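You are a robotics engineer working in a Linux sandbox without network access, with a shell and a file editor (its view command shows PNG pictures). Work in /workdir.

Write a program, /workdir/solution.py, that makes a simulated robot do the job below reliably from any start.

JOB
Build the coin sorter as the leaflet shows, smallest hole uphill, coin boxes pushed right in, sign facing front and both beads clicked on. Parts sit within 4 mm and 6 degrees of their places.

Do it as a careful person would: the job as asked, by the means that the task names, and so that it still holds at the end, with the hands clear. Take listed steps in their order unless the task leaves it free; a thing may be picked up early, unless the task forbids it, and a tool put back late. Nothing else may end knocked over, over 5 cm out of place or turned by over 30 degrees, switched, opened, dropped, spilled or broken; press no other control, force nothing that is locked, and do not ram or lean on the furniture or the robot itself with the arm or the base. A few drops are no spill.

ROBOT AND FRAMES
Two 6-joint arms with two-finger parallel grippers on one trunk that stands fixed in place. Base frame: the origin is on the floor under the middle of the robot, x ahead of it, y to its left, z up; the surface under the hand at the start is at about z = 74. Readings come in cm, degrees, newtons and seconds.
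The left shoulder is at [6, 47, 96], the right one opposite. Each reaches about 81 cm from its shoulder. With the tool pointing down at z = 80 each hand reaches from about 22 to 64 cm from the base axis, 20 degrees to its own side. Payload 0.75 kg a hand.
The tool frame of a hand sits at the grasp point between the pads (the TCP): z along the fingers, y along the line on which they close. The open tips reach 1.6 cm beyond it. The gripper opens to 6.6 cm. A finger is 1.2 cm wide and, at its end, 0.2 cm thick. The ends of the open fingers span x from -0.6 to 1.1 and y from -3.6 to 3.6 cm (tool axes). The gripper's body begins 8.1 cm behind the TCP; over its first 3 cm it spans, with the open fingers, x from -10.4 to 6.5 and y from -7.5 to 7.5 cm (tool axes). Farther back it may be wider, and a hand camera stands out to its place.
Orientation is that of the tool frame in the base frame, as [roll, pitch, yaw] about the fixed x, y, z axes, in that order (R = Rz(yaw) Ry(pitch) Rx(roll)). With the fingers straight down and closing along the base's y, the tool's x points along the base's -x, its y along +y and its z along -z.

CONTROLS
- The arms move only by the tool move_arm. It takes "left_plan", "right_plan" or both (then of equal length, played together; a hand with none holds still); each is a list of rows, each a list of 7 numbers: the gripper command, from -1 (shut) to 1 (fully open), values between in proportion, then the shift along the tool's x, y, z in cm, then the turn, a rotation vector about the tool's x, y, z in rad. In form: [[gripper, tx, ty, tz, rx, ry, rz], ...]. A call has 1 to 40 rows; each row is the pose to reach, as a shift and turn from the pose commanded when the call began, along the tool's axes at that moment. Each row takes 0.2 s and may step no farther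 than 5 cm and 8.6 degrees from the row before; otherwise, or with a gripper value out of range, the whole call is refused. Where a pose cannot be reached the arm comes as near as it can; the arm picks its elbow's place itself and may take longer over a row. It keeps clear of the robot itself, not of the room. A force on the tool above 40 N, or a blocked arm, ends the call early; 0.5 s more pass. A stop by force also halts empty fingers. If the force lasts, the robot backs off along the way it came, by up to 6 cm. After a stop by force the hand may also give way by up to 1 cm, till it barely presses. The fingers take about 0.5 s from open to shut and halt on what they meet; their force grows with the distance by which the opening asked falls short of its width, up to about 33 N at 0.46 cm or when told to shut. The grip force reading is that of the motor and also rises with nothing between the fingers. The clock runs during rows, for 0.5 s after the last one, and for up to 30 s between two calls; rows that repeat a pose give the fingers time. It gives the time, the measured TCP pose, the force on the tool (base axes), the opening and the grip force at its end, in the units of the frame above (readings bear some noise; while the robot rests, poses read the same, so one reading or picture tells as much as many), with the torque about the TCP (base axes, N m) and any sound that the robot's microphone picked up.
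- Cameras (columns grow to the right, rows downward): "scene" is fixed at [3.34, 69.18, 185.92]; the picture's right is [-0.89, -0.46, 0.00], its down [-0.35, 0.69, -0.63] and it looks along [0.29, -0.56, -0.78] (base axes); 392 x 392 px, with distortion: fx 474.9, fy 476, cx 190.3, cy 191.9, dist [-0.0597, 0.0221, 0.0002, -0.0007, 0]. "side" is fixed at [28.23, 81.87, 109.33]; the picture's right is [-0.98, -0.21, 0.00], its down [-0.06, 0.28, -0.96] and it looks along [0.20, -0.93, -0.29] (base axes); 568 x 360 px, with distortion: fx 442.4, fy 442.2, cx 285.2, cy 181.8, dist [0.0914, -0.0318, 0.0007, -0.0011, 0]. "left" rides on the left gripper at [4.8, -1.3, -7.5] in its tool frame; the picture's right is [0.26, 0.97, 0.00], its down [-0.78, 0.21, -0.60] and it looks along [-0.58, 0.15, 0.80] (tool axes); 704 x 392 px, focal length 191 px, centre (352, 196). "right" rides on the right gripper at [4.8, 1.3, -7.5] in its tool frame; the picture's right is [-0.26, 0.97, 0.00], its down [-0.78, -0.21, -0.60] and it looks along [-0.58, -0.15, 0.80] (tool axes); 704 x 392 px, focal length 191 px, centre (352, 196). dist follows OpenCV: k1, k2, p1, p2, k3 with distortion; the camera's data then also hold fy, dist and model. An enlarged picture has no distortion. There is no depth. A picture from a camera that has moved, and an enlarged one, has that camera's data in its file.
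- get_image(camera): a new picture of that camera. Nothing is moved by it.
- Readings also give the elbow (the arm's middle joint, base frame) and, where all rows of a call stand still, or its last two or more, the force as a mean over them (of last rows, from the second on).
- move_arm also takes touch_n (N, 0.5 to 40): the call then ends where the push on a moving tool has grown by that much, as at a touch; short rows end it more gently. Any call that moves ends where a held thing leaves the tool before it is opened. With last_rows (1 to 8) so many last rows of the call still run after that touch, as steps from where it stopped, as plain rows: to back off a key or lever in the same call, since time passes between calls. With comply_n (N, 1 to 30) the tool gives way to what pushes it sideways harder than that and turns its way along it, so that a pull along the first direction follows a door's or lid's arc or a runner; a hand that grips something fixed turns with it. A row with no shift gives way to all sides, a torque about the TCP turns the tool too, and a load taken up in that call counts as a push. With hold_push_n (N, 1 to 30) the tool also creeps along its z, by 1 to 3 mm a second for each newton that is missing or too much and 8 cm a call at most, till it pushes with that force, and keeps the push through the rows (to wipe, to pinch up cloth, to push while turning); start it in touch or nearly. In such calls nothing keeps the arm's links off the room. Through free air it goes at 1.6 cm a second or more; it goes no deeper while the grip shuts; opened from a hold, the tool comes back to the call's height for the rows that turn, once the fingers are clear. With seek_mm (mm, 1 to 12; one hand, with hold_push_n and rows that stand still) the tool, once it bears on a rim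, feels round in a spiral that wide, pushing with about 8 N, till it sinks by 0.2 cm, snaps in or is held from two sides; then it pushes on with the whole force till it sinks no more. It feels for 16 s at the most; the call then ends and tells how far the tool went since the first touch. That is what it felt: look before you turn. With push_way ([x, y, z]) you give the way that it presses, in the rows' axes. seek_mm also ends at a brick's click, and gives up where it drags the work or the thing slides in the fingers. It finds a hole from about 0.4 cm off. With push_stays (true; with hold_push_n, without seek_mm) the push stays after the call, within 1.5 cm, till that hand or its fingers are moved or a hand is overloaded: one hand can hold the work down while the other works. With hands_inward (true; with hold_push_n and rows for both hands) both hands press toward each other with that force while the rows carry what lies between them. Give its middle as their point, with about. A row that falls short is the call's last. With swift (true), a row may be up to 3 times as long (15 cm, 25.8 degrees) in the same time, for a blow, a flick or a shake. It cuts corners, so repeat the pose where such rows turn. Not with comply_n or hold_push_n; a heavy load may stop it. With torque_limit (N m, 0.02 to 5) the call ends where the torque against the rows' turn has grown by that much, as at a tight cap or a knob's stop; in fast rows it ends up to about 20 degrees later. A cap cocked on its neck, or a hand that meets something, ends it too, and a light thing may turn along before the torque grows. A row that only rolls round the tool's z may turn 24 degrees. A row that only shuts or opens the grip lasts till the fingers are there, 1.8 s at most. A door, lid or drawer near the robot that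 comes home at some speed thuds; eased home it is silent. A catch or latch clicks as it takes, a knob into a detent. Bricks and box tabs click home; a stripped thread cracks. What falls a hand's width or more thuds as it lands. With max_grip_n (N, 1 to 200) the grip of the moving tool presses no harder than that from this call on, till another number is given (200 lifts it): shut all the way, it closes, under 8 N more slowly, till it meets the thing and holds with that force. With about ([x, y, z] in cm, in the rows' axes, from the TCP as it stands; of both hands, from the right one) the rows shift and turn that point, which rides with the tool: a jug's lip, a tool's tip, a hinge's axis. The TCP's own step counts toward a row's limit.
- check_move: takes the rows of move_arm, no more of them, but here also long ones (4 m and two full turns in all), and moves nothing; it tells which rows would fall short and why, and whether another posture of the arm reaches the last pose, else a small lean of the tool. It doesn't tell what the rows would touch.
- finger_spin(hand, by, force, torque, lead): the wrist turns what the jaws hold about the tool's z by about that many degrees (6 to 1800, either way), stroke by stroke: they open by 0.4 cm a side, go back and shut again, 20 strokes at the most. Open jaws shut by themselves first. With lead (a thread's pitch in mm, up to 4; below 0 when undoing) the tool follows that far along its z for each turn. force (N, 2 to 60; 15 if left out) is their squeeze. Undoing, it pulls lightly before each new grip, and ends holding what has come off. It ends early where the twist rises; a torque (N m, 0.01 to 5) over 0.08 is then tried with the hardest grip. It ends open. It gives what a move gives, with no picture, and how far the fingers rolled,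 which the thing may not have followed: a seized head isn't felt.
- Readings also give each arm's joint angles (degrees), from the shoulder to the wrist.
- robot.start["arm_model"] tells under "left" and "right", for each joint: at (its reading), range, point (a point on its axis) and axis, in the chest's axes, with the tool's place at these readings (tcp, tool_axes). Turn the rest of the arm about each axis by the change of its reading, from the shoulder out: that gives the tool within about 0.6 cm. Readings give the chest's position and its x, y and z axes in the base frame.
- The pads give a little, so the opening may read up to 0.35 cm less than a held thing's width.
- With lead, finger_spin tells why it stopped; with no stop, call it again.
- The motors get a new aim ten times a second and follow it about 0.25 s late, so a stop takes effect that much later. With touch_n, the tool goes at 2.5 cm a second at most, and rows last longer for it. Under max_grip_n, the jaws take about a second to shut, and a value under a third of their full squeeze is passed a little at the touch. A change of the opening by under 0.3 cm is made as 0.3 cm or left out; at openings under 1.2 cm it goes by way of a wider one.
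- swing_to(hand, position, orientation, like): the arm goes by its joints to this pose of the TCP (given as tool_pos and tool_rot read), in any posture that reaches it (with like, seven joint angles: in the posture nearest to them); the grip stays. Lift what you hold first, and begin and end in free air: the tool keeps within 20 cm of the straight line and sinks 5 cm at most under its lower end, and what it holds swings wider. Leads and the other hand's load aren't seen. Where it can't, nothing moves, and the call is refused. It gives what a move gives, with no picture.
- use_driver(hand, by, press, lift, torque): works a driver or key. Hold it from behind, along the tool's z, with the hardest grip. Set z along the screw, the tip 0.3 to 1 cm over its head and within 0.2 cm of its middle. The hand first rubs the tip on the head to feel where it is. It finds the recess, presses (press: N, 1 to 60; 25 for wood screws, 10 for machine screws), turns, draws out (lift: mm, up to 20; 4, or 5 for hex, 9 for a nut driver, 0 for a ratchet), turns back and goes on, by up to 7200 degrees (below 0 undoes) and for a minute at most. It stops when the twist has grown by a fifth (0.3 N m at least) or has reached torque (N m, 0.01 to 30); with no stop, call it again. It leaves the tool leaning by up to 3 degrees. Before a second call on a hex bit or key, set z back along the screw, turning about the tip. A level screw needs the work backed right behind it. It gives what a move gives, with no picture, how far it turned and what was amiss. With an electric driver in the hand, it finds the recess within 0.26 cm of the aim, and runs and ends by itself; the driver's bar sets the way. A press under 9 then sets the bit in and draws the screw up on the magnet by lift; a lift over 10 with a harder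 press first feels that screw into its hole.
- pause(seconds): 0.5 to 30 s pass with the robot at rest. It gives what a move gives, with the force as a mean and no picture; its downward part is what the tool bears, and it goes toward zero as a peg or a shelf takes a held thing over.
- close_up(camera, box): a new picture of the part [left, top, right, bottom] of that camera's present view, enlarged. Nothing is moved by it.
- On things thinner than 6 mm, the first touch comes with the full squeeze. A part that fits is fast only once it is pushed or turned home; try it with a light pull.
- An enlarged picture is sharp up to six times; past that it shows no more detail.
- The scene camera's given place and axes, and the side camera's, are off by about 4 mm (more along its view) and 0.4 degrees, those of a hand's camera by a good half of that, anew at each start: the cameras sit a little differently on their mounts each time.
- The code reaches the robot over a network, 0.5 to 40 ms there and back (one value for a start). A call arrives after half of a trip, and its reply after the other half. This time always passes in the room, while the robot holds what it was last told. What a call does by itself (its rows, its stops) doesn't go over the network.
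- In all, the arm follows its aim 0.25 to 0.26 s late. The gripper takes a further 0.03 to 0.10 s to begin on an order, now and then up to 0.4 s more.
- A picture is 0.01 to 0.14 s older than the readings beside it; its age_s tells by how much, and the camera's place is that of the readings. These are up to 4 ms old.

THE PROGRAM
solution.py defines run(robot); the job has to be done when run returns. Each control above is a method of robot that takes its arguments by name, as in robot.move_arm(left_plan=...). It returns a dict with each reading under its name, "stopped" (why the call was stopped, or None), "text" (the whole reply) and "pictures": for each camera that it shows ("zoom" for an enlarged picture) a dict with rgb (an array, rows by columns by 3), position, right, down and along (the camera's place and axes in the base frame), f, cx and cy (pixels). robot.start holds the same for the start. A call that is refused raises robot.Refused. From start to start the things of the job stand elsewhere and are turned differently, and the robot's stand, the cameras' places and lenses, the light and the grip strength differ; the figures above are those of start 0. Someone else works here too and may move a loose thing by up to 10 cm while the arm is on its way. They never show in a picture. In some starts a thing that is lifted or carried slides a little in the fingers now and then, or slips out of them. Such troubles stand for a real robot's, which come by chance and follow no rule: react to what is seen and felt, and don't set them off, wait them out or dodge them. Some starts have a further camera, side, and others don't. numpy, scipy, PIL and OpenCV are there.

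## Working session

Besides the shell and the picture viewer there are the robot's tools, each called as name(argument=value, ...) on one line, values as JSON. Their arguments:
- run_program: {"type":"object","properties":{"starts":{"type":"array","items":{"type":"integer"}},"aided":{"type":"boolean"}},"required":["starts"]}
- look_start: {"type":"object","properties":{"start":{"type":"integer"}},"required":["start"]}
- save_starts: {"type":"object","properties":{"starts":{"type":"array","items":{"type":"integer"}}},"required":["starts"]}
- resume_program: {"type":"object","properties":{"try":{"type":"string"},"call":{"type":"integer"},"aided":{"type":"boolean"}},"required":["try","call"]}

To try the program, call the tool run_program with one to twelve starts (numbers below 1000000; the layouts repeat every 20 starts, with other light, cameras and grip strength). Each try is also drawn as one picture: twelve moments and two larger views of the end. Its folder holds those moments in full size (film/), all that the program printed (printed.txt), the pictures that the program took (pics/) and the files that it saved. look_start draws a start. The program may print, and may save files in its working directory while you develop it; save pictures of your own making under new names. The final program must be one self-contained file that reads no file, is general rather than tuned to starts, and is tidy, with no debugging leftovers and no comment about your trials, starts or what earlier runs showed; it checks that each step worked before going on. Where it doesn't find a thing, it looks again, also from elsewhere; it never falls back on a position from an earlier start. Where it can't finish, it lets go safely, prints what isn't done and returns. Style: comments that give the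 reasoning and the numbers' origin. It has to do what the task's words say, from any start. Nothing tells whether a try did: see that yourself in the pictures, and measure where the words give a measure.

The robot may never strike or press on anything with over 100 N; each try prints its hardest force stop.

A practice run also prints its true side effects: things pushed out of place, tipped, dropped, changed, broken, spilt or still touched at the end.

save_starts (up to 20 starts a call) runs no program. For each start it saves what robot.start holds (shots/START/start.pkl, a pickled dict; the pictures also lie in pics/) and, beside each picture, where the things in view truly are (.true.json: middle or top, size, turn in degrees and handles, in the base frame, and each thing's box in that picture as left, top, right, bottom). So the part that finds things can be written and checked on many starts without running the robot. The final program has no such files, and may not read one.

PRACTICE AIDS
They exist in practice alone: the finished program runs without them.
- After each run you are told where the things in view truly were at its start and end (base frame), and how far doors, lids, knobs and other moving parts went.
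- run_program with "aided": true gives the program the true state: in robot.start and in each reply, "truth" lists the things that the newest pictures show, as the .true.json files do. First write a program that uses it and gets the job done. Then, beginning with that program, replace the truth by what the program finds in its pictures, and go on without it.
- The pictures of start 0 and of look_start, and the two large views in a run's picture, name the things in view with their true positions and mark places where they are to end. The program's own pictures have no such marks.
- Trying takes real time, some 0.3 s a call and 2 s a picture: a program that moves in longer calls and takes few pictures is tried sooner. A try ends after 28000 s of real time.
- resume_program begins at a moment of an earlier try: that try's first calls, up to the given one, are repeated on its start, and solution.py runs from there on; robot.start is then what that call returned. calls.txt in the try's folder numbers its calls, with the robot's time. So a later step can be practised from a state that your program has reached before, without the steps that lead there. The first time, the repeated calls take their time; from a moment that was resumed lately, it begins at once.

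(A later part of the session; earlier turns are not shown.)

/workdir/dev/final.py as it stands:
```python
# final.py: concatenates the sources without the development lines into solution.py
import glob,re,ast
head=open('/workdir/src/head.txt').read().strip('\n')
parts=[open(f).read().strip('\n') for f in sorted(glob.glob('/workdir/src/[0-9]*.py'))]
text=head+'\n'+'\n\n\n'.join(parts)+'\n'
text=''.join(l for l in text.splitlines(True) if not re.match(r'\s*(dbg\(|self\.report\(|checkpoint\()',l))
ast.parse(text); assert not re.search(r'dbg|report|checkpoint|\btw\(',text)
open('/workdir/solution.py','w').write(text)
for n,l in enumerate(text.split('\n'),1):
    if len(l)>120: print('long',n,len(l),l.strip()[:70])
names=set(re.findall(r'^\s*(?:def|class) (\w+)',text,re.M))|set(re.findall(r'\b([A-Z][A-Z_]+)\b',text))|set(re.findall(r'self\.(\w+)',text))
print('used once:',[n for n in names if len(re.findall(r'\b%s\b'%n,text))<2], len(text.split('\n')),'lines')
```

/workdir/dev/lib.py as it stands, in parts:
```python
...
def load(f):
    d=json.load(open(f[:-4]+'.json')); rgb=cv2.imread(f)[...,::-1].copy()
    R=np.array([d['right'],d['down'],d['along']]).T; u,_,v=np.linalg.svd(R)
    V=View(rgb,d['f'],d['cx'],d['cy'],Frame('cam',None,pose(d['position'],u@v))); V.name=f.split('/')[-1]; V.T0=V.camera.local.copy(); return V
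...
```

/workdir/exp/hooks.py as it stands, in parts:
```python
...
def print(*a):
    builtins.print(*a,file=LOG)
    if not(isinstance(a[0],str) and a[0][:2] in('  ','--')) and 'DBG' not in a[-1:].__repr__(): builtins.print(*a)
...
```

run_program(starts=[14,15,0,2,11,13,16,17])

```text
start 14: the program ran to its end; ended at 1040 s after 609 calls; force stops 0; side effects: none; picture: runs/038_start14/film.png
truly, at the start (base frame, cm): stop wall middle [32.5, -37.2, 77.7], turned -91.0 degrees; upright rib middle [51.0, 18.7, 81.0], turned -90.0 degrees; upright rib middle [51.0, 33.7, 80.5], turned -90.0 degrees; upright rib middle [51.0, 13.7, 80.1], turned -90.0 degrees; upright rib middle [51.0, 23.7, 79.6], turned -90.0 degrees; upright rib middle [51.0, 28.7, 79.6], turned -90.0 degrees; holed ramp middle [27.0, -37.1, 75.6], turned -91.0 degrees; side rail middle [47.9, -37.5, 80.0], turned -91.0 degrees; side rail middle [43.1, -37.4, 80.0], turned -91.0 degrees; coin slot block middle [28.2, 29.7, 75.6], turned 0.0 degrees; coin box middle [38.7, 20.3, 76.1], turned -90.0 degrees; coin box middle [38.7, 33.9, 76.1], turned -90.0 degrees; coin box middle [38.7, 13.5, 76.1], turned -90.0 degrees; coin box middle [38.7, 27.1, 76.1], turned -90.0 degrees; sign post middle [53.1, -32.6, 84.1], turned -91.0 degrees; sign post middle [52.9, -42.5, 84.1], turned -91.0 degrees
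truly, at the end (base frame, cm): stop wall middle [51.7, -5.6, 77.5], turned -88.0 degrees; upright rib middle [46.2, 4.6, 80.8], turned -88.0 degrees; upright rib middle [46.5, -0.6, 80.4], turned -88.0 degrees; upright rib middle [46.6, -5.8, 79.9], turned -88.0 degrees; upright rib middle [46.9, -11.0, 79.5], turned -88.0 degrees; upright rib middle [47.0, -16.2, 79.4], turned -88.0 degrees; holed ramp middle [46.6, -4.1, 85.2], turned -88.0 degrees; side rail middle [43.7, -5.1, 84.9], turned -88.0 degrees; side rail middle [49.5, -4.9, 84.9], turned -88.0 degrees; coin slot block middle [46.3, 4.9, 90.0], turned -88.0 degrees; coin box middle [38.8, 20.3, 76.1], turned -90.0 degrees; coin box middle [38.8, 33.9, 76.1], turned -90.0 degrees; coin box middle [46.1, -8.4, 77.4], turned -88.0 degrees; coin box middle [30.8, 28.0, 76.1], turned -90.0 degrees; sign post middle [53.2, -32.5, 84.1], turned -91.0 degrees; sign post middle [53.0, -42.5, 84.1], turned -91.0 degrees
Mishap: the blue box is not where it was.
Mishap: no arm can bring the blue box to its place.
Mishap: no arm can bring the blue box to its place.
Mishap: no arm can bring the blue box to its place.
Mishap: no arm can bring the blue box to its place.
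Mishap: no arm can bring the blue box to its place.
TROUBLE the blue box could not be brought to its place
Not done: blue box, yellow box, red box, left post, right post, sign, right bead, left bead.

start 15: the program ran to its end; ended at 2632 s after 1487 calls; force stops 0; side effects: none; picture: runs/038_start15/film.png
truly, at the start (base frame, cm): stop wall middle [42.5, -42.1, 77.7], turned -92.0 degrees; upright rib middle [61.0, 13.7, 81.0], turned -90.0 degrees; upright rib middle [61.0, 28.7, 80.5], turned -90.0 degrees; upright rib middle [61.0, 8.7, 80.1], turned -90.0 degrees; upright rib middle [61.0, 18.7, 79.6], turned -90.0 degrees; upright rib middle [61.0, 23.7, 79.6], turned -90.0 degrees; holed ramp middle [37.0, -41.9, 75.6], turned -92.0 degrees; side rail middle [57.9, -42.8, 80.0], turned -92.0 degrees; side rail middle [53.1, -42.6, 80.0], turned -92.0 degrees; coin slot block middle [38.2, 24.7, 75.6], turned 0.0 degrees; coin box middle [48.7, 15.3, 76.1], turned -90.0 degrees; coin box middle [48.7, 28.9, 76.1], turned -90.0 degrees; coin box middle [48.7, 8.5, 76.1], turned -90.0 degrees; coin box middle [48.7, 22.1, 76.1], turned -90.0 degrees; sign post middle [63.2, -38.0, 84.1], turned -92.0 degrees; sign post middle [62.7, -48.0, 84.1], turned -92.0 degrees
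truly, at the end (base frame, cm): stop wall middle [53.8, -11.4, 77.5], turned -92.0 degrees; upright rib middle [49.1, -0.8, 80.8], turned -92.0 degrees; upright rib middle [48.9, -6.0, 80.3], turned -92.0 degrees; upright rib middle [48.7, -11.2, 79.9], turned -92.0 degrees; upright rib middle [48.6, -16.4, 79.4], turned -92.0 degrees; upright rib middle [48.3, -21.6, 79.4], turned -92.0 degrees; holed ramp middle [48.8, -9.6, 85.2], turned -92.0 degrees; side rail middle [45.9, -10.2, 84.9], turned -92.0 degrees; side rail middle [51.6, -10.4, 84.9], turned -92.0 degrees; coin slot block middle [49.1, -0.6, 90.0], turned 88.0 degrees; coin box middle [48.4, -3.5, 77.4], turned -92.0 degrees; coin box middle [48.2, -8.6, 77.4], turned -92.0 degrees; coin box middle [47.9, -13.8, 77.4], turned -92.0 degrees; coin box middle [47.7, -19.1, 77.4], turned -92.0 degrees; sign post middle [55.3, -18.9, 85.4], turned -137.0 degrees; sign post middle [55.8, -3.9, 85.4], turned -91.0 degrees
Mishap: the board is not where it was.
The coin sorter is built.

start 0: the program ran to its end; ended at 2209 s after 1269 calls; force stops 0; side effects: none; picture: runs/038_start0/film.png
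truly, at the start (base frame, cm): stop wall middle [38.4, -37.7, 77.7], turned -85.0 degrees; upright rib middle [56.0, 18.7, 81.0], turned -90.0 degrees; upright rib middle [56.0, 33.7, 80.5], turned -90.0 degrees; upright rib middle [56.0, 13.7, 80.1], turned -90.0 degrees; upright rib middle [56.0, 23.7, 79.6], turned -90.0 degrees; upright rib middle [56.0, 28.7, 79.6], turned -90.0 degrees; holed ramp middle [32.9, -38.2, 75.6], turned -85.0 degrees; side rail middle [53.7, -36.2, 80.0], turned -85.0 degrees; side rail middle [48.9, -36.7, 80.0], turned -85.0 degrees; coin slot block middle [33.2, 29.7, 75.6], turned 0.0 degrees; coin box middle [43.7, 20.3, 76.1], turned -90.0 degrees; coin box middle [43.7, 33.9, 76.1], turned -90.0 degrees; coin box middle [43.7, 13.5, 76.1], turned -90.0 degrees; coin box middle [43.7, 27.1, 76.1], turned -90.0 degrees; sign post middle [58.3, -30.8, 84.1], turned -85.0 degrees; sign post middle [59.3, -40.8, 84.1], turned -85.0 degrees
truly, at the end (base frame, cm): stop wall middle [53.6, -6.1, 77.5], turned -91.0 degrees; upright rib middle [48.6, 4.4, 80.8], turned -91.0 degrees; upright rib middle [48.6, -0.9, 80.3], turned -90.0 degrees; upright rib middle [48.5, -6.1, 79.9], turned -91.0 degrees; upright rib middle [48.4, -11.2, 79.4], turned -91.0 degrees; upright rib middle [48.4, -16.5, 79.4], turned -91.0 degrees; holed ramp middle [48.5, -4.5, 85.2], turned -91.0 degrees; side rail middle [45.6, -5.2, 84.9], turned -91.0 degrees; side rail middle [51.4, -5.3, 84.9], turned -91.0 degrees; coin slot block middle [48.6, 4.6, 90.0], turned -90.0 degrees; coin box middle [48.0, 1.7, 77.4], turned -91.0 degrees; coin box middle [47.9, -3.5, 77.4], turned -91.0 degrees; coin box middle [47.8, -8.6, 77.4], turned -91.0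 degrees; coin box middle [47.8, -13.9, 77.4], turned -90.0 degrees; sign post middle [55.3, -13.6, 85.4], turned -135.0 degrees; sign post middle [55.5, 1.4, 85.4], turned -76.0 degrees
Mishap: the red box is not where it was.
The coin sorter is built.

start 2: the program ran to its end; ended at 2254 s after 1285 calls; force stops 0; side effects: none; picture: runs/038_start2/film.png
truly, at the start (base frame, cm): stop wall middle [38.0, -35.7, 77.7], turned -90.0 degrees; upright rib middle [56.0, 18.7, 81.0], turned -90.0 degrees; upright rib middle [56.0, 33.7, 80.5], turned -90.0 degrees; upright rib middle [56.0, 13.7, 80.1], turned -90.0 degrees; upright rib middle [56.0, 23.7, 79.6], turned -90.0 degrees; upright rib middle [56.0, 28.7, 79.6], turned -90.0 degrees; holed ramp middle [32.5, -35.7, 75.6], turned -90.0 degrees; side rail middle [53.4, -35.7, 80.0], turned -90.0 degrees; side rail middle [48.6, -35.7, 80.0], turned -90.0 degrees; coin slot block middle [33.2, 29.7, 75.6], turned 0.0 degrees; coin box middle [43.7, 20.3, 76.1], turned -90.0 degrees; coin box middle [43.7, 33.9, 76.1], turned -90.0 degrees; coin box middle [43.7, 13.5, 76.1], turned -90.0 degrees; coin box middle [43.7, 27.1, 76.1], turned -90.0 degrees; sign post middle [58.5, -30.7, 84.1], turned -90.0 degrees; sign post middle [58.5, -40.7, 84.1], turned -90.0 degrees
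truly, at the end (base frame, cm): stop wall middle [53.6, -5.9, 77.5], turned -90.0 degrees; upright rib middle [48.5, 4.4, 80.8], turned -90.0 degrees; upright rib middle [48.5, -0.8, 80.3], turned -89.0 degrees; upright rib middle [48.6, -6.0, 79.9], turned -89.0 degrees; upright rib middle [48.5, -11.2, 79.4], turned -90.0 degrees; upright rib middle [48.6, -16.4, 79.4], turned -90.0 degrees; holed ramp middle [48.5, -4.5, 85.2], turned -90.0 degrees; side rail middle [45.7, -5.2, 84.9], turned -90.0 degrees; side rail middle [51.4, -5.1, 84.9], turned -90.0 degrees; coin slot block middle [48.5, 4.7, 90.0], turned -90.0 degrees; coin box middle [47.8, 1.7, 77.4], turned -89.0 degrees; coin box middle [47.9, -3.5, 77.4], turned -90.0 degrees; coin box middle [47.9, -8.6, 77.4], turned -89.0 degrees; coin box middle [48.0, -13.8, 77.4], turned -90.0 degrees; sign post middle [55.5, -13.4, 85.4], turned -144.0 degrees; sign post middle [55.4, 1.6, 85.4], turned -89.0 degrees
The coin sorter is built.

start 11: the program ran to its end; ended at 2715 s after 1584 calls; force stops 0; side effects: none; picture: runs/038_start11/film.png
truly, at the start (base frame, cm): stop wall middle [37.5, -35.4, 77.7], turned -93.0 degrees; upright rib middle [56.0, 18.7, 81.0], turned -90.0 degrees; upright rib middle [56.0, 33.7, 80.5], turned -90.0 degrees; upright rib middle [56.0, 13.7, 80.1], turned -90.0 degrees; upright rib middle [56.0, 23.7, 79.6], turned -90.0 degrees; upright rib middle [56.0, 28.7, 79.6], turned -90.0 degrees; holed ramp middle [32.0, -35.1, 75.6], turned -93.0 degrees; side rail middle [52.9, -36.2, 80.0], turned -93.0 degrees; side rail middle [48.1, -35.9, 80.0], turned -93.0 degrees; coin slot block middle [33.2, 29.7, 75.6], turned 0.0 degrees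; coin box middle [43.7, 20.3, 76.1], turned -90.0 degrees; coin box middle [43.7, 33.9, 76.1], turned -90.0 degrees; coin box middle [43.7, 13.5, 76.1], turned -90.0 degrees; coin box middle [43.7, 27.1, 76.1], turned -90.0 degrees; sign post middle [58.2, -31.4, 84.1], turned -93.0 degrees; sign post middle [57.7, -41.4, 84.1], turned -93.0 degrees
truly, at the end (base frame, cm): stop wall middle [53.7, -5.9, 77.5], turned -90.0 degrees; upright rib middle [48.5, 4.4, 80.8], turned -89.0 degrees; upright rib middle [48.6, -0.8, 80.3], turned -90.0 degrees; upright rib middle [48.7, -6.0, 79.9], turned -89.0 degrees; upright rib middle [48.7, -11.2, 79.4], turned -89.0 degrees; upright rib middle [48.8, -16.5, 79.4], turned -89.0 degrees; holed ramp middle [48.7, -4.5, 85.2], turned -89.0 degrees; side rail middle [45.8, -5.2, 84.9], turned -89.0 degrees; side rail middle [51.6, -5.2, 84.9], turned -89.0 degrees; coin slot block middle [48.6, 4.6, 90.0], turned -89.0 degrees; coin box middle [47.9, 1.7, 77.4], turned -90.0 degrees; coin box middle [48.0, -3.5, 77.4], turned -89.0 degrees; coin box middle [48.0, -8.8, 77.4], turned -89.0 degrees; coin box middle [48.0, -14.0, 77.4], turned -90.0 degrees; sign post middle [55.6, -13.4, 85.4], turned -133.0 degrees; sign post middle [55.5, 1.6, 85.4], turned -89.0 degrees
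Mishap: the board is not where it was.
The coin sorter is built.

start 13: the program ran to its end; ended at 2494 s after 1418 calls; force stops 0; side effects: none; picture: runs/038_start13/film.png
truly, at the start (base frame, cm): stop wall middle [38.0, -35.7, 77.7], turned -90.0 degrees; upright rib middle [56.0, 18.7, 81.0], turned -90.0 degrees; upright rib middle [56.0, 33.7, 80.5], turned -90.0 degrees; upright rib middle [56.0, 13.7, 80.1], turned -90.0 degrees; upright rib middle [56.0, 23.7, 79.6], turned -90.0 degrees; upright rib middle [56.0, 28.7, 79.6], turned -90.0 degrees; holed ramp middle [32.5, -35.7, 75.6], turned -90.0 degrees; side rail middle [53.4, -35.7, 80.0], turned -90.0 degrees; side rail middle [48.6, -35.7, 80.0], turned -90.0 degrees; coin slot block middle [33.2, 29.7, 75.6], turned 0.0 degrees; coin box middle [43.7, 20.3, 76.1], turned -90.0 degrees; coin box middle [43.7, 33.9, 76.1], turned -90.0 degrees; coin box middle [43.7, 13.5, 76.1], turned -90.0 degrees; coin box middle [43.7, 27.1, 76.1], turned -90.0 degrees; sign post middle [58.5, -30.7, 84.1], turned -90.0 degrees; sign post middle [58.5, -40.7, 84.1], turned -90.0 degrees
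truly, at the end (base frame, cm): stop wall middle [53.6, -6.1, 77.5], turned -90.0 degrees; upright rib middle [48.4, 4.4, 80.8], turned -90.0 degrees; upright rib middle [48.5, -0.9, 80.3], turned -89.0 degrees; upright rib middle [48.5, -6.1, 79.9], turned -89.0 degrees; upright rib middle [48.5, -11.2, 79.4], turned -89.0 degrees; upright rib middle [48.6, -16.5, 79.4], turned -90.0 degrees; holed ramp middle [48.4, -4.5, 85.2], turned -90.0 degrees; side rail middle [45.6, -5.3, 84.9], turned -89.0 degrees; side rail middle [51.4, -5.2, 84.9], turned -89.0 degrees; coin slot block middle [48.4, 4.6, 90.0], turned -89.0 degrees; coin box middle [47.8, 1.6, 77.4], turned -89.0 degrees; coin box middle [47.8, -3.5, 77.4], turned -90.0 degrees; coin box middle [47.9, -8.7, 77.4], turned -90.0 degrees; coin box middle [47.9, -13.9, 77.4], turned -89.0 degrees; sign post middle [55.5, -13.5, 85.4], turned -133.0 degrees; sign post middle [55.3, 1.5, 85.4], turned -91.0 degrees
The coin sorter is built.

start 16: the program ran to its end; ended at 1503 s after 810 calls; force stops 0; side effects: none; picture: runs/038_start16/film.png
truly, at the start (base frame, cm): stop wall middle [48.0, -35.7, 77.7], turned -90.0 degrees; upright rib middle [66.0, 18.7, 81.0], turned -90.0 degrees; upright rib middle [66.0, 33.7, 80.5], turned -90.0 degrees; upright rib middle [66.0, 13.7, 80.1], turned -90.0 degrees; upright rib middle [66.0, 23.7, 79.6], turned -90.0 degrees; upright rib middle [66.0, 28.7, 79.6], turned -90.0 degrees; holed ramp middle [42.5, -35.7, 75.6], turned -90.0 degrees; side rail middle [63.4, -35.7, 80.0], turned -90.0 degrees; side rail middle [58.6, -35.7, 80.0], turned -90.0 degrees; coin slot block middle [43.2, 29.7, 75.6], turned 0.0 degrees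; coin box middle [53.7, 20.3, 76.1], turned -90.0 degrees; coin box middle [53.7, 33.9, 76.1], turned -90.0 degrees; coin box middle [53.1, 12.6, 76.1], turned 91.0 degrees; coin box middle [53.7, 27.1, 76.1], turned -90.0 degrees; sign post middle [68.5, -30.7, 84.1], turned -90.0 degrees; sign post middle [68.5, -40.7, 84.1], turned -90.0 degrees
truly, at the end (base frame, cm): stop wall middle [53.8, -8.9, 77.5], turned -92.0 degrees; upright rib middle [49.0, 1.7, 80.8], turned -92.0 degrees; upright rib middle [48.9, -3.5, 80.3], turned -92.0 degrees; upright rib middle [48.7, -8.7, 79.9], turned -92.0 degrees; upright rib middle [48.5, -13.9, 79.4], turned -92.0 degrees; upright rib middle [48.4, -19.1, 79.4], turned -92.0 degrees; holed ramp middle [48.7, -7.1, 85.2], turned -92.0 degrees; side rail middle [45.8, -7.7, 84.9], turned -92.0 degrees; side rail middle [51.6, -8.0, 84.9], turned -92.0 degrees; coin slot block middle [49.1, 1.9, 90.0], turned 88.0 degrees; coin box middle [53.7, 20.3, 76.1], turned -90.0 degrees; coin box middle [53.8, 33.9, 76.1], turned -90.0 degrees; coin box middle [53.1, 12.6, 76.1], turned 91.0 degrees; coin box middle [53.7, 27.1, 76.1], turned -90.0 degrees; sign post middle [68.5, -30.7, 84.1], turned -90.0 degrees; sign post middle [68.6, -40.7, 84.1], turned -90.0 degrees
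Mishap: the green box is not where it was.
Mishap: the green box is not where it was.
Mishap: the green box is not where it was.
Mishap: the green box is not where it was.
Mishap: the green box is not where it was.
Mishap: the green box is not where it was.
TROUBLE the green box could not be brought to its place
Not done: green box, blue box, yellow box, red box, left post, right post, sign, right bead, left bead.

start 17: the program ran to its end; ended at 2289 s after 1303 calls; force stops 0; side effects: none; picture: runs/038_start17/film.png
truly, at the start (base frame, cm): stop wall middle [38.0, -35.7, 77.7], turned -90.0 degrees; upright rib middle [55.4, 19.0, 81.0], turned -88.0 degrees; upright rib middle [54.8, 34.0, 80.5], turned -88.0 degrees; upright rib middle [55.6, 14.0, 80.1], turned -88.0 degrees; upright rib middle [55.2, 24.0, 79.6], turned -88.0 degrees; upright rib middle [55.0, 29.0, 79.6], turned -88.0 degrees; holed ramp middle [32.5, -35.7, 75.6], turned -90.0 degrees; side rail middle [53.4, -35.7, 80.0], turned -90.0 degrees; side rail middle [48.6, -35.7, 80.0], turned -90.0 degrees; coin slot block middle [32.2, 29.1, 75.6], turned 2.0 degrees; coin box middle [43.0, 20.1, 76.1], turned -88.0 degrees; coin box middle [42.5, 33.7, 76.1], turned -88.0 degrees; coin box middle [43.3, 13.3, 76.1], turned -88.0 degrees; coin box middle [42.8, 26.9, 76.1], turned -88.0 degrees; sign post middle [58.5, -30.7, 84.1], turned -90.0 degrees; sign post middle [58.5, -40.7, 84.1], turned -90.0 degrees
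truly, at the end (base frame, cm): stop wall middle [53.7, -5.9, 77.5], turned -90.0 degrees; upright rib middle [48.6, 4.5, 80.8], turned -90.0 degrees; upright rib middle [48.7, -0.8, 80.3], turned -90.0 degrees; upright rib middle [48.7, -6.0, 79.9], turned -90.0 degrees; upright rib middle [48.7, -11.1, 79.4], turned -90.0 degrees; upright rib middle [48.7, -16.4, 79.4], turned -90.0 degrees; holed ramp middle [48.6, -4.4, 85.2], turned -90.0 degrees; side rail middle [45.8, -5.1, 84.9], turned -90.0 degrees; side rail middle [51.6, -5.1, 84.9], turned -90.0 degrees; coin slot block middle [48.6, 4.7, 90.0], turned 90.0 degrees; coin box middle [47.9, 1.8, 77.4], turned -90.0 degrees; coin box middle [48.0, -3.5, 77.4], turned -90.0 degrees; coin box middle [48.0, -8.5, 77.4], turned -89.0 degrees; coin box middle [48.1, -13.8, 77.4], turned -90.0 degrees; sign post middle [55.6, -13.4, 85.4], turned -148.0 degrees; sign post middle [55.5, 1.5, 85.4], turned -79.0 degrees
The coin sorter is built.
```

```bash
cd /workdir
python3 dev/s.py 038 | cut -c1-330; ls shots | xargs; python3 - <<'E'
import json,glob,numpy as np
ref=None
for s in sorted(map(int,[d.split('/')[-1] for d in glob.glob('shots/*') if d.split('/')[-1].isdigit()])):
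    T={}
    for f in glob.glob('shots/%d/**/*.true.json'%s,recursive=True):
        d=json.load(open(f))
        if s==0 and not T: print(str(d)[:700])
        for t in (d if isinstance(d,list) else d.get('things',[])): T[(t['name'],tuple(np.round(t.get('middle',t.get('top')),1)))]=t
    print(s,' '.join('%s%.0f'%(k[0].split()[-1][:2],t.get('turn',t.get('turned',0))) for k,t in sorted(T.items())))
E
```

```text
038_start0 [1253 clock 2161 cpu 341] rib5Lx2 greboxL[!!the red box is not where it was.] sigRx4[slide#394(0.3,0.2,4), dbt#424] lefbeaL[The coin sorter is built.]
038_start11 [1568 clock 2666 cpu 398] rib5Lx3 rib2L[slide#130(0.3,-0.4,-0)] yelboxL[dbt#328] redboxLx2[dbt#348, !!the board is not where it was.] lefposRx7 rigposRx9 sigRx2 lefbeaL[slide#526(-0.0,-0.2,4), slide#534(-0.4,-0.4,-0), The coin sorter is built.]
038_start13 [1402 clock 2445 cpu 377] rib3Lx3 rib2Lx2 rigposRx8 sigRx3[slide#419(-0.1,0.8,3), slide#423(0.4,-0.4,-0)] lefbeaL[The coin sorter is built.]
038_start14 [559 clock 985 cpu 147] bluboxL[!!the blue box is not where it was., !!no arm can bring the blue box to its place., !!no arm can bring the blue box to its place., !!no arm can bring the blue box to its place., !!no arm can bring the blue box to its place., !!no arm can bring the blue box to its place., !!the blue box
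038_start15 [1471 clock 2583 cpu 393] rib3Lx3[slide#95(0.6,0.2,1), slide#99(-0.7,-0.2,1)] rib1Lx3 redboxL[dbt#391] sigRx3[dbt#464, !!the board is not where it was.] sigRx3[slide#478(-0.5,-0.3,0)] rigbeaR[dbt#499] lefbeaL[dbt#523, The coin sorter is built.]
038_start16 [711 clock 1335 cpu 182] stowalRx3 rib5Rx2 rib4Lx2 rib4Rx2 rib3Lx3[slide#124(0.6,0.2,1), slide#128(-0.6,-0.3,-0)] rib2Lx2[slide#161(0.3,-0.5,-0)] greboxL[!!the green box is not where it was.] greboxL[!!the green box is not where it was.] greboxL[!!the green box is not where it was.] greboxL[!!the green box is not whe
038_start17 [1287 clock 2241 cpu 377] rib3Lx2 rib2L[slide#125(0.3,-0.5,-1)] greboxR[dbt#254] rigposRx2 sigRx6[dbt#393] lefbeaL[dbt#469, slide#472(0.0,-0.3,6), slide#480(-0.4,-0.3,-1), The coin sorter is built.]
038_start2 [1271 clock 2209 cpu 363] rib5Lx2[slide#24(0.6,0.2,-2)] rib4Rx2 bacraiR[slide#161(0.1,0.2,4)] sigRx4[slide#390(0.5,0.1,2)] lefbeaL[slide#466(0.0,0.1,-4), slide#471(-0.0,-0.0,4), The coin sorter is built.]
0 1 10 11 12 13 14 15 16 17 18 19 2 3 4 5 6 7 8 9
{'time_s': 0.0, 'things': [{'name': 'stop wall', 'centre': [38.4, -37.7, 77.7], 'size': [21.4, 0.6, 6.3], 'yaw': -85.0, 'tilt': 0, 'foot_top_z': [74.6, 80.9], 'box': [341, 149, 344, 186]}, {'name': 'upright rib', 'centre': [56.0, 18.7, 81.0], 'size': [0.6, 9.2, 12.8], 'yaw': -90.0, 'tilt': 0, 'foot_top_z': [74.6, 87.4], 'box': [172, 190, 231, 262]}, {'name': 'upright rib', 'centre': [56.0, 33.7, 80.5], 'size': [0.6, 9.2, 11.9], 'yaw': -90.0, 'tilt': 0, 'foot_top_z': [74.6, 86.5], 'box': [119, 230, 193, 314]}, {'name': 'upright rib', 'centre': [56.0, 13.7, 80.1], 'size': [0.6, 9.2, 11.0], 'yaw': -90.0, 'tilt': 0, 'foot_top_z': [74.6, 85.6], 'box': [188, 191, 241, 248]}, {'name': 'upright rib'Traceback (most recent call last):
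  File "<stdin>", line 8, in <module>
    return _wrapfunc(a, 'round', decimals=decimals, out=out)
    return _wrapit(obj, method, *args, **kwds)
    result = getattr(arr, method)(*args, **kwds)
TypeError: unsupported operand type(s) for *: 'NoneType' and 'float'
```

look_start(start=16)

```text
clock: 0.0
left_tool_pos: [37.31, 65.1, 96.55]
left_tool_rot: [-178.9, -1.9, -180.0]
left_wrist_force: [-0.2, -0.2, 0.1]
left_wrist_torque: [-0.03, 0.02, -0.03]
left_grip_width: 6.6
left_finger_force: 0.1
left_joint angles: [-30.0, 4.5, 0.0, 102.9, 0.0, 74.9, -30.0]
left_elbow: [13.2, 51.09, 125.39]
right_tool_pos: [38.81, -32.17, 99.33]
right_tool_rot: [-179.7, -0.6, -179.9]
right_wrist_force: [-0.2, 0.1, 0.8]
right_wrist_torque: [0.02, 0.0, 0.03]
right_grip_width: 6.6
right_finger_force: 0.1
right_joint angles: [24.4, 1.9, 0.0, 100.6, 0.0, 78.2, 24.2]
right_elbow: [12.29, -44.11, 125.79]
chest position: [0.0, 0.01, 96.01]
chest axes: [[1.0, 0.0, 0.0], [0.0, 1.0, 0.0], [0.0, 0.0, 1.0]]
pictures: runs/039_start16/pics/000_scene.png, runs/039_start16/pics/000_right.png, runs/039_start16/pics/000_left.png, runs/039_start16/pics/000_side.png
```

```bash
cd /workdir; ls; wc -l src/*
```

```text
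dev
exp
pics
runs
shots
solution.py
src
start0
tr.py
tr2.py
   184 src/10_geom.py
   153 src/20_shapes.py
   396 src/30_vision.py
    62 src/40_chain.py
   242 src/45_arm.py
   130 src/48_kit.py
   298 src/50_scene.py
   126 src/60_steps.py
   481 src/70_work.py
     9 src/90_run.py
     7 src/head.txt
  2088 total
```

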